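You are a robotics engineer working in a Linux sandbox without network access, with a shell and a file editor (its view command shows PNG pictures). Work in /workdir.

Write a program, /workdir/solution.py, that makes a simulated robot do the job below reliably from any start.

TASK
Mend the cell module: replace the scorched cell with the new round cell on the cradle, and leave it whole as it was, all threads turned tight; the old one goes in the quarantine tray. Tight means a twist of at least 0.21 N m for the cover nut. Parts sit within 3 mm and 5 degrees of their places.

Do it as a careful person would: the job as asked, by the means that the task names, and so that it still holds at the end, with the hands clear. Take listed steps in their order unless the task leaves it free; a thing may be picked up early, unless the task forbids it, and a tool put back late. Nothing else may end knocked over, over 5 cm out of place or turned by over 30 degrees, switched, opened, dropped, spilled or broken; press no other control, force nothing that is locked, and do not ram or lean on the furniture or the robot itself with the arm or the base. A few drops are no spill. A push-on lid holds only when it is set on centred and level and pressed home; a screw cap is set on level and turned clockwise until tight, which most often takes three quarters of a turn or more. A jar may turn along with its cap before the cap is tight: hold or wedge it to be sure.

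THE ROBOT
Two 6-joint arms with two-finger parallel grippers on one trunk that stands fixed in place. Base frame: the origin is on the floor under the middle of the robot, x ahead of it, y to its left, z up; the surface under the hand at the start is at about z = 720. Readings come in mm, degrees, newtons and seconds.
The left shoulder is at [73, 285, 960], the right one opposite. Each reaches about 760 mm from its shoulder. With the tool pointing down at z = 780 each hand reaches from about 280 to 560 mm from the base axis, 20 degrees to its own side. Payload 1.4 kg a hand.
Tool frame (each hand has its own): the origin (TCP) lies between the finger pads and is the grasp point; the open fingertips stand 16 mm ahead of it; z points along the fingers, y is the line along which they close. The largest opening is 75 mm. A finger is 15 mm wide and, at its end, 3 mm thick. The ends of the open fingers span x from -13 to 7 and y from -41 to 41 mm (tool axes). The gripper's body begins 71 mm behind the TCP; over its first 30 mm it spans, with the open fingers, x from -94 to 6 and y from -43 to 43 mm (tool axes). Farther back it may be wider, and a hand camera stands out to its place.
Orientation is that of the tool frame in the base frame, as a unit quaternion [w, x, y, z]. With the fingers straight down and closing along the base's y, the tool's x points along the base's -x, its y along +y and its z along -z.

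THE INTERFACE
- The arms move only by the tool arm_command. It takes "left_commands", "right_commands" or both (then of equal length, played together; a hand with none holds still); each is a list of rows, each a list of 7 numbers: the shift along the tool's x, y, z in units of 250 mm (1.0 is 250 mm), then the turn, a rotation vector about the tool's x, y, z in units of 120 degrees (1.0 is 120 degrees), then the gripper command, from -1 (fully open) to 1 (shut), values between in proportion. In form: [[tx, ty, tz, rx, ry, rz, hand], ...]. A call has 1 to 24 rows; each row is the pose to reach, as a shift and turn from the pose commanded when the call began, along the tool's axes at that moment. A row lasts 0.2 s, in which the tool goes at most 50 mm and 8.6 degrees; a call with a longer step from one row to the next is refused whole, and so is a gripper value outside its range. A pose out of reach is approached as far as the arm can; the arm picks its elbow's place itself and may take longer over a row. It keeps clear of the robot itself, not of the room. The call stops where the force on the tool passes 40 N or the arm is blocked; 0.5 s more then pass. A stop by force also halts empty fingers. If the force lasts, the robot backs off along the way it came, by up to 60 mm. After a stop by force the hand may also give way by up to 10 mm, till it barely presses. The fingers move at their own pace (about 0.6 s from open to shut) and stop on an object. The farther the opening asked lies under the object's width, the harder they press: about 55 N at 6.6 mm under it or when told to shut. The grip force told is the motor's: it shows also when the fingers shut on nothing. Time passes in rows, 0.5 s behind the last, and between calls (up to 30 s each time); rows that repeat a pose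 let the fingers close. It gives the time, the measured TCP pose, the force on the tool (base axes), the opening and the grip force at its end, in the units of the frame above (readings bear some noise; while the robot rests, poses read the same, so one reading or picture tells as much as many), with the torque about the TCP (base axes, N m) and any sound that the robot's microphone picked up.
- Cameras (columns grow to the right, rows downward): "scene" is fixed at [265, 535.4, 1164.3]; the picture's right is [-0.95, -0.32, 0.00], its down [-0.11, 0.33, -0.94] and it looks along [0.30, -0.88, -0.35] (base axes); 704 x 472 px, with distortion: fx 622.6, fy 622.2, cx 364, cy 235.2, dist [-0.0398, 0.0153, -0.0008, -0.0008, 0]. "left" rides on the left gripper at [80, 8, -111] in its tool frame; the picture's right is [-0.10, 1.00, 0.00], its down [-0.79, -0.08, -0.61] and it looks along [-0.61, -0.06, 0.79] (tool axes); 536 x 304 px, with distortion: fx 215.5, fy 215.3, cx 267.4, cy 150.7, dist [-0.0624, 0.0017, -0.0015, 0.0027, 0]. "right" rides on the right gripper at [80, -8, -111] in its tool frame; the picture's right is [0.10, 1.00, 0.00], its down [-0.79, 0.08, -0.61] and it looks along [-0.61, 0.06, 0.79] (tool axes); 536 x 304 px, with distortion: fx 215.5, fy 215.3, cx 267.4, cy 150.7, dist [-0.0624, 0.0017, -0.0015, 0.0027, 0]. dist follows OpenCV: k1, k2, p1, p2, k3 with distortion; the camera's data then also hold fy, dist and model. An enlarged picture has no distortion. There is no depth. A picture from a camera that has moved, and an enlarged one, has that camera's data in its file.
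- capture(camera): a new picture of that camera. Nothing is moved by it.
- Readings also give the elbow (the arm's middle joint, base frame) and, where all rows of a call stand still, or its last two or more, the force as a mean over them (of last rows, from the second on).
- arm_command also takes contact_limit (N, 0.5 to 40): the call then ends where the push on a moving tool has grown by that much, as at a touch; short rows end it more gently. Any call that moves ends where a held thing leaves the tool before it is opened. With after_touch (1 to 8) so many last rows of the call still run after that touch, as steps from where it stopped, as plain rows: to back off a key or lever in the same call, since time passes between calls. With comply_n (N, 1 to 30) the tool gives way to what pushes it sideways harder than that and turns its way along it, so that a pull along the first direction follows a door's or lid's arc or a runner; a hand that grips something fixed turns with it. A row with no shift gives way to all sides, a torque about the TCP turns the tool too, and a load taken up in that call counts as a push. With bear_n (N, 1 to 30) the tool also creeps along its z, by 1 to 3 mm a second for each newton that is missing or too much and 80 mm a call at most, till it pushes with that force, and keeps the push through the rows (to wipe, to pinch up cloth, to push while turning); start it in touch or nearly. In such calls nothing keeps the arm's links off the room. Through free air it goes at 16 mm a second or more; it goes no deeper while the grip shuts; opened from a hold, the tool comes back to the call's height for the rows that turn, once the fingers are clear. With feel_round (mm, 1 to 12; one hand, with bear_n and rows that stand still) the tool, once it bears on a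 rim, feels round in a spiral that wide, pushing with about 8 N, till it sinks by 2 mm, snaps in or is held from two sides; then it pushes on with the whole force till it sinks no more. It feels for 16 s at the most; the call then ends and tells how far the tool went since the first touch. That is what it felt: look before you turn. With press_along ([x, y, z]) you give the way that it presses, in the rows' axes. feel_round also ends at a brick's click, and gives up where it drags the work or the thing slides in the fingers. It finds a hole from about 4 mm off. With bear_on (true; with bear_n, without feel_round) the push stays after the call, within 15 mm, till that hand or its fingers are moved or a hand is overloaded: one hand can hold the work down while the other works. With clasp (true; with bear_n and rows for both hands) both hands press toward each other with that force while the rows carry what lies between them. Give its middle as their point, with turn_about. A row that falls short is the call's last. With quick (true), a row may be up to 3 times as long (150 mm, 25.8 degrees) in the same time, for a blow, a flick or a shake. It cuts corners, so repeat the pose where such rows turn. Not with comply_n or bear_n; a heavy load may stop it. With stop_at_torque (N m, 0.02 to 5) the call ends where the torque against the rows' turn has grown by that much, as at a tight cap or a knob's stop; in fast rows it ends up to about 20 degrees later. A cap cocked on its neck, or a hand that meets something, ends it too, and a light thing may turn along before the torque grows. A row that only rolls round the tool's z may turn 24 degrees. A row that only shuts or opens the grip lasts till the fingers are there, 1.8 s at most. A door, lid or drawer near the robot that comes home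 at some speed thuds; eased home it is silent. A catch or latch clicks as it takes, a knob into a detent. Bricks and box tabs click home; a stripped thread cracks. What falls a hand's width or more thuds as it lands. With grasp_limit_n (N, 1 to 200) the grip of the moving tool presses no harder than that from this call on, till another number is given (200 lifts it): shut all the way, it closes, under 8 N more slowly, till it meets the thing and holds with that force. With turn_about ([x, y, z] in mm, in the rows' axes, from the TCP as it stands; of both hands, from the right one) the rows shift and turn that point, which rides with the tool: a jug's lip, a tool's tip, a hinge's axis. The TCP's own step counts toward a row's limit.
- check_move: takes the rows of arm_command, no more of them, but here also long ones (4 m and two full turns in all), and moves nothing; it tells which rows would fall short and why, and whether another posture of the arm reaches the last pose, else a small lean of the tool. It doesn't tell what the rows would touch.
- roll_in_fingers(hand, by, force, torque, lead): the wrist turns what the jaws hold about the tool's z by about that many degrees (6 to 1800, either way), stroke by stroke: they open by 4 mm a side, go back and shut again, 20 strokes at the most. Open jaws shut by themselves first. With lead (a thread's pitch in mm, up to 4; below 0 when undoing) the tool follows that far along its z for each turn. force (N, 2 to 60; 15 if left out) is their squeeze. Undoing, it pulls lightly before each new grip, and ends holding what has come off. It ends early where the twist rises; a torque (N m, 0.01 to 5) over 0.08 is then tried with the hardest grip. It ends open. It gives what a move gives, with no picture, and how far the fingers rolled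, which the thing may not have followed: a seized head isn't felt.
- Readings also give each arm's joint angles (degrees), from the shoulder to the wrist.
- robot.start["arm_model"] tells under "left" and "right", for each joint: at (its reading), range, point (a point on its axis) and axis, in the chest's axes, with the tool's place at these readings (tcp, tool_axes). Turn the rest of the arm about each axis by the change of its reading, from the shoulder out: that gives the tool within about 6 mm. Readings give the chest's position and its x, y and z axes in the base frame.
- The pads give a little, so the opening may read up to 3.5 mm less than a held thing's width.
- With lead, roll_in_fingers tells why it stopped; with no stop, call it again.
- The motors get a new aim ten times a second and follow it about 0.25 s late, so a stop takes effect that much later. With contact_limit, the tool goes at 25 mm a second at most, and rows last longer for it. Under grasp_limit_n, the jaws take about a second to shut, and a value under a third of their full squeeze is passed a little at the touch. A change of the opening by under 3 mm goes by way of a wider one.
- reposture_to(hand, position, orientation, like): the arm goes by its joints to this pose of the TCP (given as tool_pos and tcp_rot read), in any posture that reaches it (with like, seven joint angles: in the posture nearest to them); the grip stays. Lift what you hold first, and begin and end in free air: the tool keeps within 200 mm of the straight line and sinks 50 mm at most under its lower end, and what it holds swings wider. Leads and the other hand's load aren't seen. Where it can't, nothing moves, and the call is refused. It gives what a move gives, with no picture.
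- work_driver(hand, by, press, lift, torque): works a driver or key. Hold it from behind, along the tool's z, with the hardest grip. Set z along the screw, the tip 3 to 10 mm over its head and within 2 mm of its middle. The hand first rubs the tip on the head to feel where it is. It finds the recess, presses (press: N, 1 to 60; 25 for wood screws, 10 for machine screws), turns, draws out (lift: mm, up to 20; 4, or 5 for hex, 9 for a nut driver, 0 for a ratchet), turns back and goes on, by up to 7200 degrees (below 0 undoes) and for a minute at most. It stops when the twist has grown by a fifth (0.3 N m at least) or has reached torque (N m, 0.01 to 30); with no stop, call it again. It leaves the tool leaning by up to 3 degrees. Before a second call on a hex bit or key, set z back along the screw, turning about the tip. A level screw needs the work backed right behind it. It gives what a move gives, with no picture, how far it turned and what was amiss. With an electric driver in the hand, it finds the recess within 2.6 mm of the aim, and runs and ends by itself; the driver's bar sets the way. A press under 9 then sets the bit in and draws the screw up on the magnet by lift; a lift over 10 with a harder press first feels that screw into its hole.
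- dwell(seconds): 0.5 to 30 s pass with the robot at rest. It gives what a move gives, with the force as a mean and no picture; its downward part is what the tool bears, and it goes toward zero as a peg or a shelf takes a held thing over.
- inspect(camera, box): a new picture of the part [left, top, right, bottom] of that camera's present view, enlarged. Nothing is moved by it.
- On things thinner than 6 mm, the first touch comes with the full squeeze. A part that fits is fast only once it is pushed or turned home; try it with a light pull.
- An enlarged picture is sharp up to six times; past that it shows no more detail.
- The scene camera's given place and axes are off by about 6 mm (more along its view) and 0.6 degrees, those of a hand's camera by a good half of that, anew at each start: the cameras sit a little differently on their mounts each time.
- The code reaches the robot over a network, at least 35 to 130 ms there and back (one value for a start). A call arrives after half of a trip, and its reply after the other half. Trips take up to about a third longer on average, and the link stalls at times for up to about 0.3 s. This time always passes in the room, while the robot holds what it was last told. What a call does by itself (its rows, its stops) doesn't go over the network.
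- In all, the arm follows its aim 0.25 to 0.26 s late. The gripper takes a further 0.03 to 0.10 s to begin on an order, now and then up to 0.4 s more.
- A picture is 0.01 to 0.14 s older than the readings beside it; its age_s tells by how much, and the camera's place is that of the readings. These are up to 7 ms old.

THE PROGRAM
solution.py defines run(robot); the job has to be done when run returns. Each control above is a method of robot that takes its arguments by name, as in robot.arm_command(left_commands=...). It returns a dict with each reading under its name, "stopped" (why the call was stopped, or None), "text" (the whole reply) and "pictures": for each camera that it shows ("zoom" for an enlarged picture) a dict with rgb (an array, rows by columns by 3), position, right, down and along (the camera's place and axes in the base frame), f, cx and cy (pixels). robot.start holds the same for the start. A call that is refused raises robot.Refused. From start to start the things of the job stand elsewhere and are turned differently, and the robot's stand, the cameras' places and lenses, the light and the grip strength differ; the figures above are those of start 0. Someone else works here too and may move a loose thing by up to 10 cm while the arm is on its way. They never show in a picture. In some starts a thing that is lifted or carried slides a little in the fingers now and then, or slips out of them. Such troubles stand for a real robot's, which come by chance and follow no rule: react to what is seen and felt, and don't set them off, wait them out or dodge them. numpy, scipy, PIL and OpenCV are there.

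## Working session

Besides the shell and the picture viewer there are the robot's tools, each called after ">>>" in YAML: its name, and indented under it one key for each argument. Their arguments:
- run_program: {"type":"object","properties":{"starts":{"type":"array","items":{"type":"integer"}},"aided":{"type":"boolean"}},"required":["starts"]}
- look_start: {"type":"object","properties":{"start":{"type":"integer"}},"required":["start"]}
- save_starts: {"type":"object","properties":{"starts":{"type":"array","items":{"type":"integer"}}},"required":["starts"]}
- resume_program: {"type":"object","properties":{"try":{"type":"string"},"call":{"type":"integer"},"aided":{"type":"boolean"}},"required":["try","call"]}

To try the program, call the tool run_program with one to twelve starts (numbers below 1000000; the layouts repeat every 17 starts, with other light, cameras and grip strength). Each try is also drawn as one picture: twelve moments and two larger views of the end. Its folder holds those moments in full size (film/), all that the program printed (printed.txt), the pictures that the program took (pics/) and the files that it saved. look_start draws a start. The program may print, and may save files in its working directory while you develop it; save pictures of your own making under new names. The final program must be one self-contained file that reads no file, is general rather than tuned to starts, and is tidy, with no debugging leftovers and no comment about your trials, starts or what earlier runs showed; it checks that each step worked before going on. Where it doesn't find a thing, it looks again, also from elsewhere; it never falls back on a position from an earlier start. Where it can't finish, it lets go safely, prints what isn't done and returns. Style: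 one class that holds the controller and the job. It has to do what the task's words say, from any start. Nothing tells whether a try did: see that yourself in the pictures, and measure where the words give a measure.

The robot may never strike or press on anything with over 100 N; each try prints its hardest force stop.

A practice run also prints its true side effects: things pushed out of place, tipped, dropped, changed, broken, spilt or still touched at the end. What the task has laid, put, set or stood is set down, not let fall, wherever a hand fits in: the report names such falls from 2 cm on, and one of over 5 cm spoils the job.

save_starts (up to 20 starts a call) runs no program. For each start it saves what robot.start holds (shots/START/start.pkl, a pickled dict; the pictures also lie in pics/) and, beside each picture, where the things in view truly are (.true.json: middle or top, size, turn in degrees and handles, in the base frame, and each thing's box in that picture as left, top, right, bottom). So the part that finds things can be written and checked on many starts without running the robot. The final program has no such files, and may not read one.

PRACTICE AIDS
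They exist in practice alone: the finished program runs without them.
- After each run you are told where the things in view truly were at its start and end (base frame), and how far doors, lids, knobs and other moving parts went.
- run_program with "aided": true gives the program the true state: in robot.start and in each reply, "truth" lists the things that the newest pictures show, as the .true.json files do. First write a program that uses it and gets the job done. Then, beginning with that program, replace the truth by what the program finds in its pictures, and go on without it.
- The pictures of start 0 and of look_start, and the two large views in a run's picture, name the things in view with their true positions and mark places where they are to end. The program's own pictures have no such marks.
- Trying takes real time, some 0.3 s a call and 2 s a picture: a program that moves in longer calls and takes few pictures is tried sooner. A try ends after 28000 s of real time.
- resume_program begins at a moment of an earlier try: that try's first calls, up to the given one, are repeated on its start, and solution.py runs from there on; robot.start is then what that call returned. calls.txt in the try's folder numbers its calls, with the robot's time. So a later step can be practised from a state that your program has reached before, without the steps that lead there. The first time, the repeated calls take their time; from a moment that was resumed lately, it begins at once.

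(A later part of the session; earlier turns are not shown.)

```bash
cd /workdir; cat src/00_head.py src/10_geom.py src/20_shapes.py src/30_parts.py src/40_kin.py
```

```text
"""Replace the scorched cell of the cell module with the new one from the cradle."""
from collections import namedtuple
from types import SimpleNamespace

import cv2
import numpy as np
from scipy.optimize import least_squares
from scipy.spatial.transform import Rotation

X, Y, Z = np.eye(3)
Trouble = RuntimeError


# ---------------------------------------------------------------- rigid motions (mm, degrees)

def turn(vector):
    """Rotation matrix of a rotation vector in degrees."""
    return cv2.Rodrigues(np.radians(np.asarray(vector, float)))[0]


def angles(rotation):
    """Rotation vector in degrees of a rotation matrix."""
    return np.degrees(Rotation.from_matrix(rotation).as_rotvec())


def frame(rotation=None, place=(0, 0, 0)):
    pose = np.eye(4)
    if rotation is not None:
        pose[:3, :3] = rotation
    pose[:3, 3] = place
    return pose


def shift(x=0.0, y=0.0, z=0.0):
    return frame(None, (x, y, z))


def spin(vector):
    return frame(turn(vector))


def twist(six):
    """Pose from a shift and a rotation vector."""
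    return frame(turn(six[3:]), six[:3])


def untwist(pose):
    return np.r_[pose[:3, 3], angles(pose[:3, :3])]


def inv(pose):
    return np.linalg.inv(pose)


def carry(pose, points):
    """Points moved by a pose, or by each of a stack of poses."""
    place = pose[..., :3, 3]
    moved = np.asarray(points, float) @ np.swapaxes(pose[..., :3, :3], -1, -2)
    return moved + (place[..., None, :] if moved.ndim > place.ndim else place)


def blend(first, second, share):
    """The pose that lies a share of the way from one pose to another."""
    rotation = first[:3, :3] @ turn(share * angles(first[:3, :3].T @ second[:3, :3]))
    return frame(rotation, first[:3, 3] + share * (second[:3, 3] - first[:3, 3]))


def apart(first, second):
    """Distance and angle between two poses."""
    six = untwist(inv(first) @ second)
    return norm(six[:3]), norm(six[3:])


def unit(vector):
    vector = np.asarray(vector, float)
    return vector / np.maximum(np.linalg.norm(vector, axis=-1, keepdims=True), 1e-9)


def norm(vector):
    return float(np.linalg.norm(vector))


def heading(vector):
    return float(np.degrees(np.arctan2(vector[1], vector[0])))


def wrap(degrees):
    return (degrees + 180.0) % 360.0 - 180.0


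def between(first, second):
    """Angle between two directions."""
    return float(np.degrees(np.arccos(np.clip(unit(first) @ unit(second), -1, 1))))


# ---------------------------------------------------------------- shapes and their edges

# How the inner side of an edge differs in colour from its outer side.
LIGHT = np.array([1.0, 1.0, 1.0]) / 3
DARK = -LIGHT
RED = np.array([0.7, -0.7, 0.0])
GREEN = np.array([-0.6, 0.9, -0.3])
YELLOW = np.array([0.5, 0.3, -0.8])
ANY = np.zeros(3)

# Solids without a colour hide and obstruct, but their outline is not looked for.
Box = namedtuple("Box", "low high colour", defaults=[None])
Drum = namedtuple("Drum", "x y radius bottom top colour ends", defaults=[None, (True, True)])
# A mark is a set of edge samples on a surface, with the way that the surface faces.
Shape = namedtuple("Shape", "solids marks", defaults=[()])


def join(*shapes):
    return Shape([solid for shape in shapes for solid in shape.solids],
                 [mark for shape in shapes for mark in shape.marks])


def edge_rows(points, tangents, inward, colour):
    """Edge samples: place, direction, the way to the inner side and its colour."""
    return np.hstack([np.broadcast_to(part, points.shape) for part in (points, tangents, inward, colour)])


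def line_rows(start, end, inward, colour, pitch=4.0):
    start, end = np.asarray(start, float), np.asarray(end, float)
    count = max(1, int(norm(end - start) / pitch))
    share = (np.arange(count)[:, None] + 0.5) / count
    return edge_rows(start + share * (end - start), unit(end - start), inward, colour)


def ring(centre, radius, pitch=2.0):
    """Points, outward directions and tangents of a level circle."""
    angle = np.linspace(0, 2 * np.pi, max(16, int(2 * np.pi * radius / pitch)), endpoint=False)
    out = np.c_[np.cos(angle), np.sin(angle), 0 * angle]
    return np.asarray(centre, float) + radius * out, out, np.cross(Z, out)


def disc_mark(centre, radius, colour, facing=Z):
    points, out, along = ring(centre, radius, 1.5)
    return edge_rows(points, along, -out, colour), facing


def band_mark(centre, radius, colour_above):
    points, out, along = ring(centre, radius)
    return edge_rows(points, along, Z, colour_above), out


def box_outline(box, eye):
    rows, ends = [], np.array([box.low, box.high], float)
    seen = np.array([eye < ends[0], eye > ends[1]])
    for side, axis in np.argwhere(seen):
        for end, other in np.argwhere(~seen):
            if other != axis:
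                line = ends.copy()
                line[:, axis], line[:, other] = ends[side, axis], ends[end, other]
                rows.append(line_rows(*line, np.eye(3)[other] * (1 - 2 * end), box.colour))
    return rows


def drum_outline(drum, eye):
    rows, axis = [], np.array([drum.x, drum.y, 0.0])
    toward = (eye - axis) * (1, 1, 0)
    if norm(toward) > drum.radius:
        for sign in (1, -1):
            out = turn(Z * sign * np.degrees(np.arccos(drum.radius / norm(toward)))) @ unit(toward)
            foot = axis + drum.radius * out
            rows.append(line_rows(foot + Z * drum.bottom, foot + Z * drum.top, -out, drum.colour, 2.0))
    for wanted, height, up in zip(drum.ends, (drum.bottom, drum.top), (-1, 1)):
        if wanted:
            points, out, along = ring(axis + Z * height, drum.radius)
            wall_seen = ((eye - points) * out).sum(1) > 0
            if up * (eye[2] - height) > 0:
                rows.append(edge_rows(points, along, -out, drum.colour)[~wall_seen])
            else:
                rows.append(edge_rows(points, along, -up * Z, drum.colour)[wall_seen])
    return rows


def hidden(shape, eye, points, margin):
    """Which points the shape, grown by the margin, hides from the eye."""
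    way = points - eye
    way[np.abs(way) < 1e-9] = 1e-9
    result = np.zeros(points.shape[:-1], bool)
    for solid in shape.solids:
        if isinstance(solid, Box):
            first = (np.subtract(solid.low, margin) - eye) / way
            second = (np.add(solid.high, margin) - eye) / way
            near, far = np.minimum(first, second).max(-1), np.maximum(first, second).min(-1)
        else:
            start = eye[:2] - (solid.x, solid.y)
            square = (way[..., :2] ** 2).sum(-1)
            middle = -(way[..., :2] @ start) / square
            half = np.sqrt(np.maximum(middle ** 2 - (start @ start - (solid.radius + margin) ** 2) / square, 0))
            first, second = ((height - eye[2]) / way[..., 2] for height in (solid.bottom - margin, solid.top + margin))
            near = np.maximum(middle - half, np.minimum(first, second))
            far = np.minimum(middle + half, np.maximum(first, second))
        result |= (near < far) & (far > 0) & (near < 1)
    return result


def distance(shape, points):
    """Distance of points from the shape, below zero inside it."""
    result = np.full(points.shape[:-1], np.inf)
    for solid in shape.solids:
        if isinstance(solid, Box):
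            outside = np.maximum(solid.low - points, points - solid.high)
        else:
            outside = np.stack([np.hypot(points[..., 0] - solid.x, points[..., 1] - solid.y) - solid.radius,
                                np.maximum(solid.bottom - points[..., 2], points[..., 2] - solid.top)], -1)
        result = np.minimum(result, np.linalg.norm(np.maximum(outside, 0), axis=-1) + np.minimum(outside.max(-1), 0))
    return result


def edges(shape, eye):
    """The edge samples of the shape that the eye sees."""
    rows = [part for solid in shape.solids if solid.colour is not None
            for part in (box_outline if isinstance(solid, Box) else drum_outline)(solid, eye)]
    rows += [part[(unit(eye - part[:, :3]) * facing).sum(1) > 0.2] for part, facing in shape.marks]
    rows = np.vstack(rows + [np.zeros((0, 12))])
    return rows[~hidden(shape, eye, rows[:, :3] + unit(eye - rows[:, :3]) * 1.5, -0.2)]


def corners(shape):
    """Corners of boxes round the shape's solids."""
    spans = [(solid.low, solid.high) if isinstance(solid, Box) else
             ((solid.x - solid.radius, solid.y - solid.radius, solid.bottom),
              (solid.x + solid.radius, solid.y + solid.radius, solid.top)) for solid in shape.solids]
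    return np.array([(x, y, z) for span in spans for x in np.array(span)[:, 0] for y in np.array(span)[:, 1]
                     for z in np.array(span)[:, 2]], float)


# ---------------------------------------------------------------- the parts

TABLE = 720.0
TRUNK = Shape([Box((-200, -400, 0), (165, 400, 900))])

# The module's parts share one frame: its origin lies on the table under the middle, x runs along the row of cells.
STUDS = (-94.0, 94.0)
POCKETS = (-56.25, -18.75, 18.75, 56.25)
POCKET_FLOOR, POCKET_RIM, LID_BOTTOM, LID_TOP, STUD_TOP = 10.0, 26.0, 72.0, 104.0, 112.0
BASE = Shape([Box((-110, -27, POCKET_FLOOR), (110, 27, POCKET_RIM), LIGHT), Box((-110, -36, 2), (110, 36, POCKET_FLOOR), DARK)]
             + [Drum(x, 0, 3, POCKET_RIM, STUD_TOP) for x in STUDS])
SLOT_PITCH = 10.0
SLOTS = [(line_rows(start, end, inward, DARK, 8), Z) for x in np.arange(-6, 7) * SLOT_PITCH for side in (1, -1)
         for start, end, inward in (((x + 1.6 * side, -17, 104.2), (x + 1.6 * side, 17, 104.2), -side * X),
                                    ((x - 1, 18 * side, 104.2), (x + 1, 18 * side, 104.2), -side * Y))]
# The lid is the cover on the comb, with the links between them; they are handled as one.
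COVER = Shape([Box((-110, -27, 84), (110, 27, LID_TOP), LIGHT)], SLOTS)
COMB = Shape([Box((-110, -27, LID_BOTTOM), (110, 27, 84), DARK)])
LID = join(COVER, COMB)

# A nut's origin is the middle of its foot.
NUT_HEIGHT, PITCH, THREAD = 18.0, 1.0, 6.0
TIGHT = 0.21
NUT = Shape([Drum(0, 0, 13.65, 5, NUT_HEIGHT, ANY), Drum(0, 0, 9, 0, 5)], [disc_mark((0, 0, NUT_HEIGHT), 3.6, DARK)])

# A cell's origin is its middle, z points to its red end.
CELL = Shape([Drum(0, 0, 15.9, -33.8, 33.8, ANY)],
             [band_mark((0, 0, 13), 16, RED), band_mark((0, 0, -17), 16, LIGHT),
              disc_mark((0, 0, -35), 8.5, ANY, -Z), disc_mark((0, 0, 35), 6.5, ANY)])
CRADLE_AXIS = 21.0
CRADLE = Shape([Box((-30, -26, 0), (30, 26, 5))]
               + [Box((x - 4, y - 5, 5), (x + 4, y + 5, 12.5)) for x in (-22, 22) for y in (-18, 18)])

TRAY_FLOOR = 4.0
TRAY_OUTLINE = Shape([Box((-65, -50, 0), (65, 50, 35), YELLOW)])
TRAY = Shape([Box((-65, -50, 0), (65, 50, TRAY_FLOOR))] + [Box((x - 2, -50, 0), (x + 2, 50, 35)) for x in (-63, 63)]
             + [Box((-65, y - 2, 0), (65, y + 2, 35)) for y in (-48, 48)])

# The instruction board's origin is the middle of its lower edge; z runs up its face, which leans back.
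BOARD_LEAN = 29.0
BOARD_FACE = Shape([Box((-210, 0, 0), (210, 2, 297), LIGHT)])
BOARD = Shape([Box((-213, -3, -60), (213, 120, 300))])


def cell_in_pocket(x, red_up):
    """The part of a seated cell that stands out of its pocket."""
    return Shape([Drum(x, 0, 15.9, POCKET_RIM, 78.8, ANY, (False, True))],
                 [disc_mark((x, 0, 80), 6.5 if red_up else 8.5, ANY)])


def nut_on_stud(x, rise=0.0):
    return Shape([Drum(x, 0, 13.65, LID_TOP + rise + 5, LID_TOP + rise + NUT_HEIGHT)])


WHOLE = join(BASE, LID, *(cell_in_pocket(x, True) for x in POCKETS), *map(nut_on_stud, STUDS))


# ---------------------------------------------------------------- the arms and hands

JOINT_LOW = np.array([-148, -88, 14, -88, 2, -118.0])
JOINT_HIGH = np.array([173, 118, 175, 88, 178, 118.0])
UPPER_ARM, FOREARM, FOREARM_BEND = 264.0, float(np.hypot(245, 60)), heading((245, 60))
# How far each joint trails its aim by friction, either way and per N m of load, and how far its link trails the motor by play.
FRICTION_LAG = np.array([[0.42, 0.25, 0.7, 0.5, 0.6, 0.65], [0.42, 0.2, 1.0, 0.5, 0.6, 0.65]])
LOAD_LAG = np.array([0, 0.1, 0, 0.55, 0, 0])
PLAY = np.array([0.24, 0.05, 0.03, 0.03, 0.11, 0.09])
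LEAST_STEP = np.array([0.2, 0.25, 0.12, 0.06, 0.06, 0.1])
STIFFNESS = np.array([75, 75, 75, 10, 10, 10.0])
USUAL_ERRORS = np.r_[np.zeros(6), 0.05, 0.05, 0.4, PLAY]
WRIST_FRICTION = 0.12
OPENING = 75.0


def hinge(axis, degrees, then):
    """A stack of poses: a turn about one axis, then a shift."""
    first, second = (axis + 1) % 3, (axis + 2) % 3
    pose = np.tile(np.eye(4), np.shape(degrees) + (1, 1))
    cos, sin = np.cos(np.radians(degrees)), np.sin(np.radians(degrees))
    pose[..., first, first], pose[..., first, second] = cos, -sin
    pose[..., second, first], pose[..., second, second] = sin, cos
    return pose @ shift(*then)


def links(arm, joints):
    """Frames at the shoulder, elbow, wrist, the hand's root and the tool, for one set of joint angles or many."""
    angle = np.moveaxis(np.asarray(joints, float), -1, 0)
    shoulder = shift(*arm.root) @ hinge(2, -arm.side * angle[0], (20, 0, 0))
    elbow = shoulder @ hinge(1, angle[1], (0, 0, UPPER_ARM))
    wrist = elbow @ hinge(1, angle[2] - 90, (245, 0, 60))
    hand = wrist @ hinge(1, angle[3] - 90, (0, 0, -74))
    tool = hand @ hinge(0, arm.side * (angle[4] - 90), (0, 0, 0)) @ hinge(2, arm.side * angle[5], (-44, 0, -166.3))
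    return shoulder, elbow, wrist, hand, tool @ np.diag([-1.0, 1, -1, 1])


def forward(arm, joints):
    return links(arm, joints)[-1]


def inverse(arm, pose):
    """Joint angles for one tool pose or many; nan where it is out of reach."""
    x, z = pose[..., :3, 0], pose[..., :3, 2]
    hand = pose[..., :3, 3] - 166.3 * z - 44 * x - arm.root
    out = unit(hand * (1, 1, 0))
    side = np.cross(Z, out)
    pitch = np.arctan2((z * out).sum(-1), -z[..., 2])
    lower = np.sin(pitch)[..., None] * out - np.cos(pitch)[..., None] * Z
    wrist = hand - 74 * lower
    reach, height = (wrist * out).sum(-1) - 20, wrist[..., 2]
    with np.errstate(invalid="ignore"):
        bend = np.arccos((reach ** 2 + height ** 2 - UPPER_ARM ** 2 - FOREARM ** 2) / (2 * UPPER_ARM * FOREARM))
    lift = np.arctan2(reach, height) - np.arctan2(FOREARM * np.sin(bend), UPPER_ARM + FOREARM * np.cos(bend))
    elbow = bend + np.radians(FOREARM_BEND)
    back = np.cross(side, lower)
    roll = np.arctan2((np.cross(back, x) * z).sum(-1), (back * x).sum(-1))
    swing = np.arcsin(np.clip((z * side).sum(-1), -1, 1))
    return np.degrees(np.stack([-arm.side * np.arctan2(out[..., 1], out[..., 0]), lift, elbow,
                                np.pi - pitch - lift - elbow, np.pi / 2 + arm.side * swing, -arm.side * roll], -1))


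def leeway(joints):
    """Degrees to the nearest joint limit, the stretched elbow counting as a limit; below zero if out of reach."""
    room = np.minimum(joints - JOINT_LOW, JOINT_HIGH - joints) - (0, 0, 10, 0, 0, 0)
    return np.nan_to_num(room.min(-1), nan=-99.0)


def gravity_load(arm, joints):
    """Rough torque of the arm's own weight on the shoulder, elbow and wrist (N m)."""
    shoulder, elbow, wrist, _, tool = links(arm, joints)
    weights = ((elbow[..., :3, 3], 15.0), (wrist[..., :3, 3], 10.0), (carry(tool, (-44, 0, -130)), 10.0))
    return np.stack([sum(weight * ((place - joint[..., :3, 3]) * shoulder[..., :3, 0]).sum(-1)
                         for place, weight in weights[first:]) / 1000
                     for first, joint in enumerate((shoulder, elbow, wrist))], -1)


def joint_errors(arm, joints, play=0.0, terms=None):
    """How far the links stand from the read joint angles: zero errors, sag under weight, and play."""
    terms = arm.terms if terms is None else terms
    sag = np.zeros(np.shape(joints))
    sag[..., 1:4] = terms[6:9] * gravity_load(arm, np.nan_to_num(joints))
    return terms[:6] + sag - play * terms[9:15]


def solve(arm, pose):
    """The joint readings at which the tool truly has this pose."""
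    joints = inverse(arm, pose)
    return joints - joint_errors(arm, joints - arm.terms[:6])


def pointing_down(place, yaw, lean=0.0):
    """A tool pose with the camera behind the fingers as seen along yaw, and the fingers leaning that way."""
    return frame(turn(yaw * Z) @ turn(-lean * Y) @ np.diag([-1.0, 1, -1]), place)


def finger_outline(gap):
    """The edges of the two fingers that the hand's camera sees against the background."""
    lines = (((5.6, 3.5, 13.6), (5.6, 7.67, -9.2), -Y), ((5.5, 8.75, -12.6), (5.5, 17.5, -32.7), -Y),
             ((3.7, 0.2, 16.2), (-4.8, 0.2, 16.3), Y), ((-8.26, 0.22, 13.8), (-17.7, 0.22, 3.8), Y),
             ((5.7, 0.8, 15.6), (5.7, 2.4, 15.6), -Z))
    return Shape([], [(line_rows((start + Y * gap / 2) * mirror, (end + Y * gap / 2) * mirror, inward * mirror, ANY, 1.0),
                       unit(X - Z)) for start, end, inward in lines for mirror in ((1, 1, 1), (1, -1, 1))])


def hand_hulls(gap):
    """Corners of convex pieces that together cover the hand as its camera sees it."""
    tip = [(6.5, -1, 17.5), (6.5, 4.5, 17.5), (-6, -1, 17.5), (-6, 4.5, 17.5), (6.5, 9.5, -11), (6.5, -1, -11),
           (-36, -1, -9), (-36, 9.5, -9)]
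    root = tip[4:] + [(x, y, z) for x in (6.5, -98) for y in (-1, 29) for z in (-51, -71)]
    body = [(x, y, z) for x in (7, -96) for y in (-48, 48) for z in (-60, -105)]
    return [(np.array(part) + Y * gap / 2) * (1, side, 1) for part in (tip, root) for side in (1, -1)] + [np.array(body)]


def hand_balls(gap):
    """Balls (x, y, z, radius) in the tool's axes that fill the fingers, the hand and its camera."""
    finger = [(x, 1.7, 14.6, 1.7) for x in (4, 0, -4)] + [(x, 2.3, 8, 2.3) for x in (3.3, -4, -11)]
    finger += [(x, 3, 0, 3) for x in (2.6, -8, -19)] + [(x, 4.2, -11, 4.2) for x in (1.5, -10, -21, -32)]
    finger += [(x, 7, -25, 7) for x in (-1, -15, -30, -45)] + [(x, 9, -40, 9) for x in (-3, -20, -40, -60)]
    finger += [(x, 11, -60, 11) for x in (-5, -25, -45, -65, -86)]
    finger = np.array(finger) + (0, gap / 2, 0, 0)
    body = [(x, y, -79, 15) for x in (-8, -32, -56, -81) for y in (-30, 0, 30)] + [(-84, 0, -103, 14)]
    body += [(-44, 0, z, 31) for z in (-110, -140, -170, -200)]
    camera = [(x, 0, -124, 10) for x in (0, 20, 40, 60)] + [(86, y, -120, 17) for y in (-7, 7)]
    return np.vstack([finger, finger * (1, -1, 1, 1), body, camera])


def arm_balls(arm, joints):
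    """Centres and radii of balls that fill the forearm and the wrist."""
    _, elbow, wrist, hand, _ = links(arm, joints)
    forearm = carry(wrist, [(-share * 245, 0, -share ** 3 * 60) for share in np.linspace(0, 1, 6)])
    motor = carry(hand, [(45, 0, 0), (45, 0, 40)])
    return np.concatenate([forearm, motor], -2), np.array([46.0] * 6 + [40.0] * 2)
```

```bash
cd /workdir; cat src/60_control.py src/62_plan.py
```

```text
class CellModuleRepair:
    """Drives the two arms by their joints, keeps a map of the things on the table, and does the job."""

    def __init__(self, robot):
        self.robot = robot
        self.things, self.stands = {}, []
        self.random = np.random.default_rng(0)
        self.arms = [self.make_arm(name, side) for name, side in (("left", 1), ("right", -1))]
        self.read(robot.start)
        for arm in self.arms:
            arm.aim = arm.joints.copy()
            arm.lens = make_view(robot.start["pictures"][arm.name])
            arm.mount = arm.finger_mount = arm.given_mount = inv(arm.read_pose) @ arm.lens.pose

    def make_arm(self, name, side):
        start = self.robot.start
        points = np.array(start["arm_model"][name]["point"]) + start["chest position"]
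        return SimpleNamespace(name=name, side=side, root=np.r_[points[0, :2], points[1, 2]], joints=None,
                               play=np.zeros(6), lag=FRICTION_LAG.copy(),
                               opening=OPENING, held=None, terms=USUAL_ERRORS, sightings=[])

    # ------------------------------------------------------------ readings and motion

    def read(self, reply):
        for arm in self.arms:
            if f"{arm.name}_tool_pos" in reply:
                joints = np.delete(np.array(reply[f"{arm.name}_joint angles"], float), 2)
                if arm.joints is not None:
                    arm.play = np.clip(arm.play + (joints - arm.joints) / PLAY, -1, 1)
                arm.joints = joints
                arm.read_pose = frame(forward(arm, joints)[:3, :3], reply[f"{arm.name}_tool_pos"])
                arm.gap, arm.squeeze = reply[f"{arm.name}_finger_gap"], reply[f"{arm.name}_gripper_force"]
                arm.force, arm.moment = (np.array(reply[f"{arm.name}_{key}"], float) for key in ("wrist_force", "moment"))
        return reply

    def call(self, control, **arguments):
        return self.read(getattr(self.robot, control)(**arguments))

    @staticmethod
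    def correction(arm, joints, play, terms=None):
        """What takes a pose as it is read to where it truly is."""
        return forward(arm, joints + joint_errors(arm, joints, play, terms)) @ inv(forward(arm, joints))

    def tool(self, arm):
        """The true pose of the tool."""
        return self.correction(arm, arm.joints, arm.play) @ arm.read_pose

    def send(self, arm, aims, opening=None, **options):
        """Set the fingers, then give the motors these aims, a row each or more; False if it was stopped."""
        last, stride = forward(arm, arm.aim), 3 if options.get("quick") else 1
        poses = [] if opening is None else [last]
        arm.opening = arm.opening if opening is None else float(np.clip(opening, 0, OPENING))
        for pose in forward(arm, np.array(aims)):
            length, angle = apart(last, pose)
            count = int(np.ceil(max(length / 45, angle / 7.8, 1e-6) / stride))
            poses += [blend(last, pose, (step + 1) / count) for step in range(count)]
            last = pose
        for first in range(0, len(poses), 24):
            start = inv(forward(arm, arm.aim))
            rows = [np.r_[untwist(start @ pose) / np.repeat([250, 120], 3), 1 - 2 * arm.opening / OPENING].tolist()
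                    for pose in poses[first:first + 24]]
            self.last = self.call("arm_command", **{f"{arm.name}_commands": rows}, **options)
            if self.last["stopped"]:
                arm.aim = arm.joints.copy()
                return False
            arm.aim = inverse(arm, poses[first:first + 24][-1])
        return True

    @staticmethod
    def lead(arm, joints, way):
        """How far the aims must lie from the joints to bear what is held and to move each joint its way."""
        load = np.r_[0, np.abs(gravity_load(arm, joints)), 0, 0]
        lead = way * (np.where(way > 0, arm.lag[0], arm.lag[1]) + LOAD_LAG * load)
        if arm.held:
            heights = forward(arm, joints + np.vstack([np.zeros(6), 0.1 * np.eye(6)]))[:, 2, 3]
            lead += np.degrees(kind_of(arm.held.name).weight * (heights[1:] - heights[0]) / np.radians(100) / STIFFNESS)
        return lead

    def follow(self, arm, path, opening=None, free=False, **options):
        """Follow a path of joint readings; if it runs through free air, learn the joints' friction from how it ends."""
        aims, trail = [], arm.joints.copy()
        for joints in path:
            trail = np.clip(trail, joints - 0.15, joints + 0.15)
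            aims.append(joints + self.lead(arm, joints, (joints - trail) / 0.15))
        aims += aims[-1:] * (3 if options.get("quick") else 1)
        recent = path[-1] - (path[-4] if len(path) > 3 else arm.joints)
        if not self.send(arm, np.clip(aims, JOINT_LOW + (0, 0, 3, 0, 0, 0), JOINT_HIGH), opening, **options):
            return False
        if free:
            short = np.clip(path[-1] - arm.joints, -0.5, 0.5)
            arm.lag += 0.15 * np.array([short * (recent > 0.4), -short * (recent < -0.4)])
            arm.lag = np.clip(arm.lag, FRICTION_LAG - 0.4, FRICTION_LAG + 0.4)
        return True

    def grip(self, arm, opening):
        self.send(arm, [arm.aim], opening)

    def anchor(self, arm):
        """Make the motors' aim known by naming the present pose as the one to reach."""
        pose = forward(arm, arm.joints)
        aim = arm.joints.copy()
        try:
            self.call("reposture_to", hand=arm.name, position=pose[:3, 3].tolist(),
                      orientation=np.roll(Rotation.from_matrix(pose[:3, :3]).as_quat(), 1).tolist())
            arm.aim = aim
        except self.robot.Refused:
            pass

    # ------------------------------------------------------------ cameras

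    def hand_view(self, arm, view):
        """Add the true place of the camera, and what its hand hides, to a picture just taken."""
        arm.read_pose = view.pose @ inv(arm.given_mount)
        view.hand, view.read_pose, view.joints, view.play = arm.name, arm.read_pose, arm.joints, arm.play
        view.pose, view.hulls = self.camera(arm, view), self.hulls(arm)
        return view

    def camera(self, arm, view, values=None):
        """The true pose of a hand's camera when it took a picture."""
        terms, mount = (arm.terms, arm.mount) if values is None else values
        return self.correction(arm, view.joints, view.play, terms) @ view.read_pose @ mount

    def enlarge(self, camera, lens, pixels):
        """An enlarged picture of the part of a camera's view that holds these pixels."""
        low, high = np.clip(pixels.min(0), 0, lens.size), np.clip(pixels.max(0), 0, lens.size)
        half = lens.size / 2 * np.clip(((high - low) / lens.size).max(), 1 / 6, 1)
        middle = np.clip((low + high) / 2, half, lens.size - half)
        box = np.round(np.r_[middle - half, middle + half]).astype(int).tolist()
        return make_view(self.call("inspect", camera=camera, box=box)["pictures"]["zoom"])

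    def snap(self, arm, points=None, border=8.0):
        """A picture from a hand's camera: the whole view, or enlarged on these points."""
        if points is None:
            return self.hand_view(arm, make_view(self.call("capture", camera=arm.name)["pictures"][arm.name]))
        seen = carry(inv(self.tool(arm) @ arm.mount), points)
        pixels = project(arm.lens, np.vstack([seen + border * way for way in (X, -X, Y, -Y)]))
        pixels = pixels[pixels[:, 0] > -1e4] if (pixels[:, 0] > -1e4).any() else np.array([(0, 0), arm.lens.size])
        return self.hand_view(arm, self.enlarge(arm.name, arm.lens, pixels))

    def find_mount(self, arm):
        """Measure where the camera sits on the hand from its picture of the fingers."""
        shape = finger_outline(arm.gap)
        view = self.snap(arm, carry(self.tool(arm), np.vstack([rows[:, :3] for rows, _ in shape.marks])))
        view.hulls = []
        fits = [fit_edges(view, shape, self.tool(arm) @ shift(*offset), (4, 4, 4, 0.02, 0.02, 0.02), 6)
                for offset in np.vstack([np.zeros(3), 4 * np.eye(3), -4 * np.eye(3)])]
        fit = max(fits, key=lambda fit: fit.count)
        if fit.support > 0.8:
            arm.mount = arm.finger_mount = inv(fit.pose) @ view.pose
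        return fit.support > 0.8

    def calibrate(self):
        """Fit the arms' joint errors and camera mounts, and the places where the module stood, to its sightings."""
        pivot = shift(z=80)
        usual = np.r_[USUAL_ERRORS, np.zeros(6)]
        doubt = np.r_[[2.0] * 6, 0.06, 0.08, 0.5, 0.02 + 0.4 * PLAY, [0.5] * 3, [0.35] * 3]

        def unpack(values):
            errors = [(own[:15], twist(own[15:]) @ arm.finger_mount) for arm, own in zip(self.arms, values[:42].reshape(2, -1))]
            return errors, [level(*place) for place in values[42:].reshape(-1, 3)]

        def misses(values):
            errors, places = unpack(values)
            parts = [(values[:42] - np.tile(usual, 2)) / np.tile(doubt, 2)]
            for arm, own in zip(self.arms, errors):
                parts += [untwist(inv(places[stand] @ pivot) @ self.camera(arm, view, own) @ seen @ pivot) / noise
                          for view, seen, noise, stand in arm.sightings]
            return np.concatenate(parts)

        start = np.r_[usual, usual, np.ravel([(*pose[:2, 3], heading(pose[:3, 0])) for pose in self.stands])]
        errors, self.stands = unpack(least_squares(misses, start, loss="soft_l1", f_scale=2.0, ftol=1e-4).x)
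        for arm, own in zip(self.arms, errors):
            arm.terms, arm.mount = own
        self.things["module"].pose = self.stands[-1]

    # ------------------------------------------------------------ paths

    def balls(self, arm, joints, gap=None):
        """Centres and radii of balls that fill the arm and its hand: as that is now, or empty and open by gap."""
        joints = np.nan_to_num(joints + joint_errors(arm, joints))
        hand = hand_balls(arm.opening if gap is None else gap)
        if arm.held and gap is None:
            load = np.array(kind_of(arm.held.name).balls)
            hand = np.vstack([hand, np.c_[carry(arm.held.grasp, load[:, :3]), load[:, 3]]])
        centres, radii = arm_balls(arm, joints)
        return np.concatenate([carry(forward(arm, joints), hand[:, :3]), centres], -2), np.r_[hand[:, 3], radii]

    def clearance(self, points, ignore=()):
        """Distance of points from the things on the map; beyond 120 mm it is only rough."""
        free = distance(TRUNK, points)
        for shape, pose in self.obstacles(ignore):
            local, ends = carry(inv(pose), points), corners(shape)
            away = distance(Shape([Box(ends.min(0), ends.max(0))]), local)
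            away[away < 120] = distance(shape, local[away < 120])
            free = np.minimum(free, away)
        return free

    def room(self, arm, joints, ignore=(), gap=None, alone=False):
        """The least distance from the arm to anything else, for each set of joint readings."""
        centres, radii = self.balls(arm, joints, gap)
        free = np.minimum(centres[..., 2] - TABLE, self.clearance(centres, ignore))
        if not alone:
            theirs, sizes = self.balls(self.other(arm), self.other(arm).joints)
            for centre, size in zip(theirs[sizes > 10], sizes[sizes > 10]):
                free = np.minimum(free, np.linalg.norm(centres - centre, axis=-1) - size - 25)
        return np.where(leeway(joints) > 0, (free - radii).min(-1), -99.0)

    def other(self, arm):
        return self.arms[arm is self.arms[0]]

    def stepped(self, arm, corners, pace):
        """A path through these sets of joint readings in even steps of about so many millimetres."""
        path = [corners[0]]
        for first, second in zip(corners, corners[1:]):
            count = int(self.travel_length(arm, first, second) / pace) + 1
            path += list(np.linspace(first, second, count + 1)[1:])

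    @staticmethod
    def travel_length(arm, first, second):
        poses = forward(arm, np.linspace(first, second, 4))
        return sum(max(length, 5.5 * angle) for length, angle in map(apart, poses, poses[1:]))

    def route(self, arm, goal, margin=20.0):
        """Corners of a free way from the present joint readings to the goal, or None."""
        start, lift = arm.joints, np.array([0, -1.0, 0.2, 0.6, 0, 0])
        ends = self.room(arm, np.array([start, goal]))
        if ends[1] < -20:
            return None

        def free(corners):
            path = self.stepped(arm, corners, 10.0)
            gone = np.arange(len(path)) * 1.5
            needed = np.minimum(margin, np.minimum(ends[0] - 1 + gone, ends[1] - 1 + gone[::-1]))
            return (self.room(arm, path)[1:] > needed[1:]).all()

        ways = [[start, goal]] + [[start, start + lift * first, goal + lift * second, goal] for first, second in
                                  ((0, 6), (6, 0), (6, 6), (0, 14), (14, 0), (14, 14), (24, 24), (36, 36))]
        for spread in np.linspace(3, 25, 60):
            first, second = (end + lift * self.random.uniform(0, 30) + self.random.normal(0, spread, 6) for end in (start, goal))
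            ways.append([start, first, second, goal])
        return next((way for way in ways if free(way)), None)

    def travel(self, arm, goal, pace=36.0):
        """Go to these joint readings round the things, speeding up and slowing down gently."""
        corners = self.route(arm, goal)
        if corners is None:
            raise Trouble(f"no free way for the {arm.name} arm")
        fine = self.stepped(arm, corners, 2.0)
        gone, marks = 0.0, []
        while gone < len(fine) - 1:
            gone += min(pace / 2, 3 + 0.6 * gone, 1.5 + 0.4 * (len(fine) - 1 - gone))
            marks.append(min(int(gone), len(fine) - 1))
        if not self.follow(arm, fine[marks + [-1]], free=True):
            raise Trouble(f"the {arm.name} arm met something on its way")

    def slide(self, arm, pose, pace=8.0, **options):
        """Move the tool to a true pose along a straight line."""
        start = self.tool(arm)
        length, angle = apart(start, pose)
        count = int(max(length, 3 * angle) / pace) + 1
        path = solve(arm, np.array([blend(start, pose, (step + 1) / count) for step in range(count)]))
        if leeway(path).min() < -8:
            raise Trouble(f"the {arm.name} arm cannot reach there")
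        return self.follow(arm, path, **options)

    def viewpoints(self, arm, points, count=600, near=70.0, far=220.0):
        """Joint readings, drawn at random, at which the hand's camera sees most of these points from a safe place."""
        middle, draw = points.mean(0), self.random.uniform
        facing = heading(middle - arm.root)
        poses = np.array([pointing_down(middle, facing, draw(-10, 50)) @ spin(X * draw(-20, 20)) @ spin(Z * draw(-100, 100))
                          @ shift(draw(-110, 10), draw(-70, 70), -draw(near, far)) for _ in range(count)])
        joints = solve(arm, poses)
        good = (leeway(joints) > 6) & (self.room(arm, joints, alone=True) > 45)
        lens = SimpleNamespace(**{**vars(arm.lens), "hulls": self.hulls(arm)})
        cameras = poses[good] @ arm.mount
        seen = in_sight(lens, carry(inv(cameras), points), 12).mean(-1)
        steep = unit(cameras[:, :3, 3] - middle)[:, 2]
        return joints[good][(seen > 0.85) & (steep > 0.55)]

    @staticmethod
    def hulls(arm):
        return [carry(inv(arm.mount), hull) for hull in hand_hulls(arm.gap)]

    def settle(self, arm, pose, point=(0, 0, 0), across=0.5, depth=1.5, tilt=0.8, tries=12):
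        """Bring the tool close to a true pose, judged at a point that rides with it; the wrist takes up small errors.

        Small steps of the joints scatter, so the tolerances grow from try to try.
        """
        weights = 1 / np.array([across, across, depth, tilt, tilt, 0.6 * tilt])
        extra = np.zeros(6)

        def miss(tool):
            return weights * np.r_[carry(pose, point) - carry(tool, point), angles(pose[:3, :3] @ tool[:3, :3].T)]

        for attempt in range(tries):
            tool, before = self.tool(arm), arm.joints
            error = miss(tool)
            if max(norm(error[:2]), np.abs(error[2:]).max()) < 1 + 0.02 * attempt ** 2:
                return
            nudged = forward(arm, before + 0.1 * np.eye(6)) @ inv(forward(arm, before)) @ tool
            slopes = np.array([error - miss(other) for other in nudged]).T / 0.1
            moving = np.ones(6, bool)
            for _ in range(6):
                step = np.linalg.lstsq(np.vstack([slopes * moving, np.diag(0.1 / LEAST_STEP)]), np.r_[error, np.zeros(6)], None)[0]
                short = np.where(moving, np.abs(step) / LEAST_STEP, np.inf)
                if short.min() >= 1:
                    break
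                moving[short.argmin()] = False
            way = np.sign(step) * moving
            wanted = step * moving + (way - arm.play) * np.abs(way) * np.maximum(arm.terms[9:15], 0)
            if not self.send(arm, [before + wanted + self.lead(arm, before, way) + way * extra] * 2):
                raise Trouble(f"the {arm.name} hand was stopped: {self.last['stopped']}")
            gone = (arm.joints - before) * way
            extra += 0.15 * moving * (gone < 0.4 * np.abs(wanted)) - 0.5 * np.clip(gone - np.abs(wanted) - 0.1, 0, 0.6)
```

```bash
cd /workdir; cat src/64_map.py src/66_choose.py
```

```text
    # ------------------------------------------------------------ the map

    def note(self, name, pose, place="table", shape=None):
        """Put a thing on the map; the pose and shape of a part whose place is the module are in the module's axes."""
        self.things[name] = SimpleNamespace(pose=pose, place=place, shape=shape or kind_of(name).body)

    def fitted(self):
        return [name for name, thing in self.things.items() if thing.place == "module"]

    def where(self, name):
        thing = self.things[name]
        return self.things["module"].pose @ thing.pose if thing.place == "module" else thing.pose

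    def look_of(self, name):
        if name == "module":
            return join(*(self.things[part].shape for part in [name] + self.fitted()))
        return kind_of(name).look

    def obstacles(self, ignore=()):
        """Shape and pose of all that stands on the table."""
        module = self.things.get("module")
        return [(thing.shape, module.pose if thing.place == "module" else thing.pose) for name, thing in self.things.items()
                if name not in ignore and (module.place if thing.place == "module" else thing.place) not in ("hand", "lost")]

    def screens(self, name):
        """What may hide a thing from a camera."""
        own = [name] + (self.fitted() if name == "module" else [])
        return self.obstacles(own) + [(kind_of(arm.held.name).body, self.tool(arm) @ arm.held.grasp)
                                      for arm in self.arms if arm.held and arm.held.name != name]

    def park(self, arm):
        if np.abs(lookouts(arm)[-1] - arm.joints).max() > 4:
            self.travel(arm, lookouts(arm)[-1])

    def go(self, arm, joints):
        """Travel, with the other arm out of the way."""
        self.park(self.other(arm))
        self.travel(arm, joints)

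    def guesses(self, view, name, centre, half):
        """Poses that a thing may have in a picture."""
        if name in PAINT:
            floor = CRADLE_AXIS - 16 if self.things[name].place == "cradle" else 0.0
            return cell_guesses(view, PAINT[name], centre, half, floor, self.screens(name))
        if name in NUTS:
            return [pose for pose in nut_guesses(view, centre, half) if self.clearance(pose[None, :3, 3] + 9 * Z, [name]) > 10]
        if name == "tray":
            return tray_guesses(view, centre, half)
        if name == "module" and "lid" not in self.fitted():
            return []
        poses = lid_guesses(view, TABLE + LID_TOP - LID_BOTTOM * (name == "lid"), centre, min(half, 300))
        return [pose if pose[:3, 0] @ self.things[name].pose[:3, 0] > 0 else pose @ spin(Z * 180) for pose in poses]

    def measure(self, view, name, guesses, reach=5.0):
        """The best fit of a thing in a picture from these guesses, or None if none is credible."""
        kind, screens = kind_of(name), self.screens(name)
        shape = self.look_of(name)
        fits = [fit_edges(view, shape, guess, kind.spread, reach * (1 + (name == "tray")), screens, kind.middle) for guess in guesses]
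        fits = [fit for fit in fits if fit.support > 0.65 and fit.count > (100 if name == "module" else 35)]
        if name in PAINT:
            module = self.things["module"]
            fits = [fit for fit in fits if distance(module.shape, (inv(module.pose) @ fit.pose)[None, :3, 3]) > 8
                    and np.diff(cell_likeness(view, [fit.pose, fit.pose @ spin(X * 180)], PAINT[name], screens)) < 0.3]
        return max(fits, key=lambda fit: fit.count * fit.support, default=None)

    def examine(self, arm, name, border=12.0):
        """Measure a thing at about its place on the map, and put the map right; its pose as this arm sees it, or None."""
        thing, kind = self.things[name], kind_of(name)
        view = self.snap(arm, carry(thing.pose, corners(self.look_of(name))), border)
        fit = self.measure(view, name, [thing.pose])
        if fit is None or fit.support < 0.9:
            nearby = [shift(*offset) @ thing.pose for offset in 6 * np.array([X, -X, Y, -Y, 0 * Z])]
            fit = self.measure(view, name, nearby + self.guesses(view, name, thing.pose[:2, 3], 130 + border))
        if fit is None:
            return None
        height = carry(thing.pose, kind.middle)[2]
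        if name in PAINT and abs(fit.pose[:3, 2] @ thing.pose[:3, 2]) < 0.7:
            height = TABLE + (35 if abs(fit.pose[2, 2]) > 0.7 else 16)
        thing.pose, thing.view = resting(name, fit.pose, height), view
        if thing.place == "cradle":
            self.note("cradle", level(*thing.pose[:2, 3], heading(thing.pose[:3, 2])), shape=CRADLE)
        return fit.pose

    def spot(self, arm, name, view):
        """Look closely at whatever in a wide picture may be this thing; True once it is found."""
        thing = self.things[name]
        known = thing.pose
        centres = [(x, y) for x in (380, 600) for y in (-400, -130, 130, 400)]
        if name in ("module", "lid"):
            top = TABLE + LID_TOP - LID_BOTTOM * (name == "lid")
            tiles = [np.array([(x + dx, y + dy, top) for dx in (-100, 100) for dy in (-130, 130)]) for x, y in centres]
            tiles = [tile for tile in tiles if in_sight(view, carry(inv(view.pose), tile.mean(0)))]
            tiles.sort(key=lambda tile: norm(tile.mean(0) - known[:3, 3]))
            found = (self.guesses(self.snap(arm, tile), name, tile.mean(0), 260) for tile in tiles)
            guesses = (poses[len(poses) // 2] for poses in found if poses)
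        else:
            guesses = sorted(self.guesses(view, name, (550, 0), 600), key=lambda pose: norm(pose[:3, 3] - known[:3, 3]))[:8]
        for guess in guesses:
            thing.pose = resting(name, guess, carry(guess, kind_of(name).middle)[2] if name in PAINT else
                                 TABLE + kind_of(name).middle[2] - LID_BOTTOM * (name == "lid"))
            if self.examine(arm, name, 40) is not None:
                return True
        thing.pose = known
        return False

    def search(self, name):
        """Find a thing that isn't where the map has it, from one place after the other."""
        thing = self.things[name]
        around = thing.pose[:3, 3] * (1, 1, 0) + [(x, y, TABLE + 20) for x in (-90, 90) for y in (-90, 90)]
        arms = sorted(self.arms, key=lambda arm: norm(arm.read_pose[:3, 3] - thing.pose[:3, 3]))
        stations = [(arms[0], None)] + [(arm, joints) for arm in arms for joints in lookouts(arm)[::-1]]
        for arm in arms:
            close = self.viewpoints(arm, around, 1500, 170, 300)
            stations += [(arm, close[index]) for index in spread_out(close, 3)[:len(close)]]
        for arm, joints in stations:
            if joints is not None:
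                self.go(arm, joints)
            if self.spot(arm, name, self.snap(arm)):
                thing.place = "table" if thing.place == "lost" else thing.place
                return
        raise Trouble(f"the {name} is nowhere to be seen")

    def locate(self, arm, name):
        """The pose of a thing as this arm sees it, if it is about where the map has it; else it is sought, and None."""
        thing = self.things[name]
        if thing.place == "module":
            seen = self.locate(arm, "module")
            return None if seen is None else seen @ thing.pose
        expected, seen = thing.pose, self.examine(arm, name)
        if seen is None:
            self.search(name)
        elif name in ("tray", "module") or between(seen[:3, 2], expected[:3, 2]) < 15:
            moved = carry(thing.pose, corners(self.look_of(name))) - carry(expected, corners(self.look_of(name)))
            return seen if np.linalg.norm(moved, axis=1).max() < 22 else None
        return None

    def module_seen(self, arm):
        seen = self.locate(arm, "module")
        if seen is None:
            raise Trouble("the module has been moved")
        return seen

    def confirm(self, arm, name, module):
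        """Look whether a part sits at its place on the module, which has this pose; if not, put the map right."""
        expected, kind = module @ self.things[name].pose, kind_of(name)
        view = self.snap(arm, carry(expected, corners(kind.look)), 20)
        fit = self.measure(view, name, [shift(z=rise) @ expected for rise in (0, -3, 3, 8, 16)])
        if fit is None:
            self.note(name, expected, "lost")
        elif norm(carry(fit.pose, kind.middle) - carry(expected, kind.middle)) > 7:
            self.note(name, resting(name, fit.pose, carry(fit.pose, kind.middle)[2]))

    def sight(self, arm):
        """Add a sighting of the module to the calibration; a module that has been moved gets a new stand."""
        module, expected = self.things["module"], self.things["module"].pose
        doubt = (70, 40, 25, 20, 12)[min(len(arm.sightings), 4)]
        seen = self.examine(arm, "module", doubt * 0.7)
        if seen is not None:
            if not self.stands or norm((seen @ shift(z=80) - expected @ shift(z=80))[:3, 3]) > doubt:
                self.stands.append(module.pose)
            noise = np.array([0.4, 0.4, 0.4, 0.12, 0.1, 0.1]) * max(1, norm(module.view.pose[:3, 3] - seen[:3, 3]) / 350) ** 2
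            arm.sightings.append((module.view, inv(module.view.pose) @ seen, noise, len(self.stands) - 1))
            self.calibrate()

    def survey(self):
        """Find the module, the free table and the other things, and calibrate both arms on the module."""
        for arm in self.arms:
            self.anchor(arm)
        for arm in sorted(self.arms, key=lambda arm: -abs(arm.read_pose[1, 3])):
            self.park(arm)
            self.find_mount(arm)
        self.note("module", level(510, 0, -90), "lost", join(BASE, *(cell_in_pocket(x, True) for x in POCKETS)))
        self.note("lid", np.eye(4), "module")
        for name, x in NUTS.items():
            self.note(name, shift(x, 0, LID_TOP), "module", nut_on_stud(x))
        self.search("module")
        views = []
        for arm in self.arms:
            for joints in lookouts(arm):
                self.go(arm, joints)
                views.append((arm, self.snap(arm)))
                self.sight(arm)
        self.map_table(views)
        for arm in self.arms:
            module = self.things["module"].pose
            close = self.viewpoints(arm, carry(module, [(x, y, LID_TOP) for x in np.linspace(-110, 110, 9) for y in (-27, 27)]), 1500)
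            weights = np.array([3, 1.5, 1, 1, 1.5, 0.6])
            close = [close[index] for index in spread_out(close * weights, 6)[:len(close)]]
            while close:
                self.go(arm, close.pop(int(np.argmin([norm((joints - arm.joints) * weights) for joints in close]))))
                self.sight(arm)
        self.map_table(views)

    def map_table(self, views):
        """Map the bare table, the board, the tray and the new cell from the wide pictures."""
        for arm, view in views:
            view.pose = self.camera(arm, view)
        views, module = [view for _, view in views], self.things["module"].pose
        grid, bare, bright = table_map(views, module)
        self.table = SimpleNamespace(corner=grid[0, 0], depth=5 * cv2.distanceTransform(bare.astype(np.uint8), cv2.DIST_L2, 5))
        boards = [[fit_edges(view, BOARD_FACE, guess, (25, 8, 3, 3, 0.5, 2), 20, [(WHOLE, module)]) for view in views]
                  for guess in board_guesses(grid, bare, bright)]
        fits = max(([fit for fit in fits if fit.support > 0.6] for fits in boards), key=lambda fits: sum(fit.count for fit in fits), default=[])
        if sum(fit.count for fit in fits) > 400:
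            poses = np.array([fit.pose for fit in fits if fit.count > 0.5 * max(other.count for other in fits)])
            middle = np.median(poses, 0)
            self.note("board", level(*middle[:2, 3], heading(middle[:3, 0])) @ spin(-X * BOARD_LEAN), shape=BOARD)
        self.note("tray", module, "lost")
        fits = [self.measure(view, "tray", self.guesses(view, "tray", (550, 0), 600)) for view in views]
        if any(fits):
            self.note("tray", resting("tray", max(filter(None, fits), key=lambda fit: fit.count * fit.support).pose, TABLE + 20))
        else:
            self.search("tray")
        self.note("new cell", module, "cradle")
        poses = [pose for view in views for pose in self.guesses(view, "new cell", (550, 0), 600)[:1] if abs(pose[2, 2]) < 0.7]
        if poses:
            pose = min(poses, key=lambda pose: sum(min(norm(pose[:3, 3] - other[:3, 3]), 40) for other in poses))
            self.note("new cell", pose, "cradle")
            self.note("cradle", level(*pose[:2, 3], heading(pose[:3, 2])), shape=CRADLE)
        else:
            self.search("new cell")

    def rests(self, name, near):
        """Poses in which a part can rest on free table, each with a cost that prefers room and a short way."""
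        if name == "lid":
            poses = [level(0, 0, heading(self.things["module"].pose[:3, 0]) + yaw, -LID_BOTTOM) for yaw in range(-60, 61, 20)]
            foot, radius = np.array([(x, 0, 88) for x in (-85, -42, 0, 42, 85)]), 37
        elif name in NUTS:
            poses, foot, radius = [level(0, 0)], np.array([(0, 0, 9)]), 14
        else:
            poses = [standing(Z * (TABLE + 35), up) for up in (True, False)] + [lying(Z * (TABLE + 16), yaw) for yaw in range(0, 360, 30)]
            foot, radius = np.array([(0, 0, -20), (0, 0, 20)]), 20
        pitch = 50 if name in PAINT else 25
        places = np.array([shift(x, y) for x in range(250, 620, pitch) for y in range(-600, 601, pitch)])
        poses = (places[:, None] @ np.array(poses)).reshape(-1, 4, 4)
        points = carry(poses, foot)
        cells = np.clip(np.round((points - self.table.corner)[..., 1::-1] / 5).astype(int), 0, len(self.table.depth) - 1)
        inland = self.table.depth[cells[..., 0], cells[..., 1]].min(1) - radius
        room = self.clearance(points, [name]).min(1) - radius
        costs = np.maximum(70 - room, 0) / 8 + np.maximum(70 - inland, 0) / 8 + np.linalg.norm(poses[:, :2, 3] - near[:2], axis=1) / 100
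        if name != "new cell" and "new cell" in self.things:
            costs += np.maximum(200 - np.linalg.norm((points - self.things["new cell"].pose[:3, 3])[..., :2], axis=2).min(1), 0) / 10
        if name in PAINT:
            costs += 25 * (np.abs(poses[:, 2, 2]) < 0.7)
        good = (inland > 22) & (room > 28) & (np.hypot(poses[:, 0, 3] - 60, np.abs(poses[:, 1, 3]) - 300) < 560)
        return list(zip(poses[good], costs[good]))

    # ------------------------------------------------------------ choosing arm, grasp and way

    def ease(self, arm, name, tools, opening, lift):
        """How well the open hand fits at each of these poses, behind it and above it: spare millimetres, up to 14."""
        joints = solve(arm, np.stack([tools, tools @ shift(z=-35), shift(z=lift) @ tools]))
        spare = np.minimum(14, (1.2 * leeway(joints) - np.array([[3], [0], [0]])).min(0))
        good = spare > 0
        if good.any():
            room = self.room(arm, joints[:, good], [name], opening, alone=True)
            spare[good] = np.minimum(spare[good], room.min(0))
        return spare

    def best_tool(self, arm, name, pose, grasp):
        """The cost and the best of the tool's poses that hold a part at this pose with this grasp."""
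        tools = pose @ spins_of(name) @ grasp.pose
        spare = self.ease(arm, name, tools, grasp.opening, self.lift_at(name, pose))
        around = np.maximum(np.roll(spare, 1), -2) + np.maximum(np.roll(spare, -1), -2)
        best = np.argmax(spare + 0.1 * around + 0.03 * leeway(solve(arm, tools)))
        return (24 / (spare[best] + 0.5) if spare[best] > 1 else np.inf), tools[best]

    def plan(self, name, goals, grasps, last=None, steepest=90.0):
        """Arm, grasp and end pose of the first leg of the cheapest way to a goal, by way of the table if need be.

        Goals come with their costs. At the goal the tool may lean by steepest at the most; last names its arm and grasp.
        """
        start, stops = self.where(name), [] if name == "lid" else self.rests(name, goals[0][0][:3, 3])
        poses, extra = map(np.array, zip((start, 0.0), *goals, *stops))
        is_goal = np.arange(len(poses)) <= len(goals)
        is_goal[0] = False
        ways = [(arm, grasp) for arm in self.arms for grasp in grasps]
        price = 12 + np.array([grasp.cost for _, grasp in ways])
        costs = np.full((len(ways), len(poses)), np.inf)
        for row, (arm, grasp) in zip(costs, ways):
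            tools, hand = poses[:, None] @ (spins_of(name)[::2] @ grasp.pose), hand_balls(grasp.opening)
            over = (tools[..., 2, :3] @ hand[:, :3].T + tools[..., 2, 3:] - hand[:, 3]).min(-1) - TABLE
            may_end = (-tools[..., 2, 2] > np.cos(np.radians(steepest + 1))) & (not last or (last[0] is arm and last[1] is grasp))
            good = (over > -1) & (may_end | ~is_goal[:, None])
            over[good] = np.minimum(over[good], 1.2 * leeway(inverse(arm, tools[good])))
            spare = np.where(good, np.minimum(over + 2, 14), -1).max(1)
            row[spare > 1] = 24 / (spare[spare > 1] + 0.5)
        checked = set()
        while True:
            so_far, steps = np.where(np.arange(len(poses)) == 0, 0.0, np.inf), []
            for _ in range(3 if stops else 1):
                taken = np.where(is_goal, np.inf, so_far) + costs
                put = (taken.min(1) + price)[:, None] + costs + extra
                steps.append((taken.argmin(1), put.argmin(0), np.where(is_goal, put.min(0), np.inf)))
                so_far = put.min(0)
            count, end = np.unravel_index(np.argmin([total for _, _, total in steps]), (len(steps), len(poses)))
            if np.isinf(steps[count][2][end]):
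                raise Trouble(f"no arm can move the {name} to its place")
            legs = []
            for source, way, _ in steps[count::-1]:
                legs.append((way[end], source[way[end]], end))
                end = legs[-1][1]
            unchecked = {(way, place) for way, *places in legs for place in places} - checked
            if not unchecked:
                way, _, end = legs[-1]
                return SimpleNamespace(arm=ways[way][0], grasp=ways[way][1], end=poses[end], final=is_goal[end], legs=legs)
            for way, place in unchecked:
                costs[way, place] = self.best_tool(ways[way][0], name, poses[place], ways[way][1])[0]
            checked |= unchecked

    def lift_at(self, name, pose):
        """How far a part at this pose must rise to be clear."""
        if norm(carry(inv(self.things["module"].pose), pose[:3, 3])[:2] * (0.3, 1)) < 36:
            return 48.0 if name == "lid" else 80.0 if name in PAINT else 20.0
        return 50.0 if norm((pose - self.things["tray"].pose)[:2, 3]) < 70 else 30.0
```

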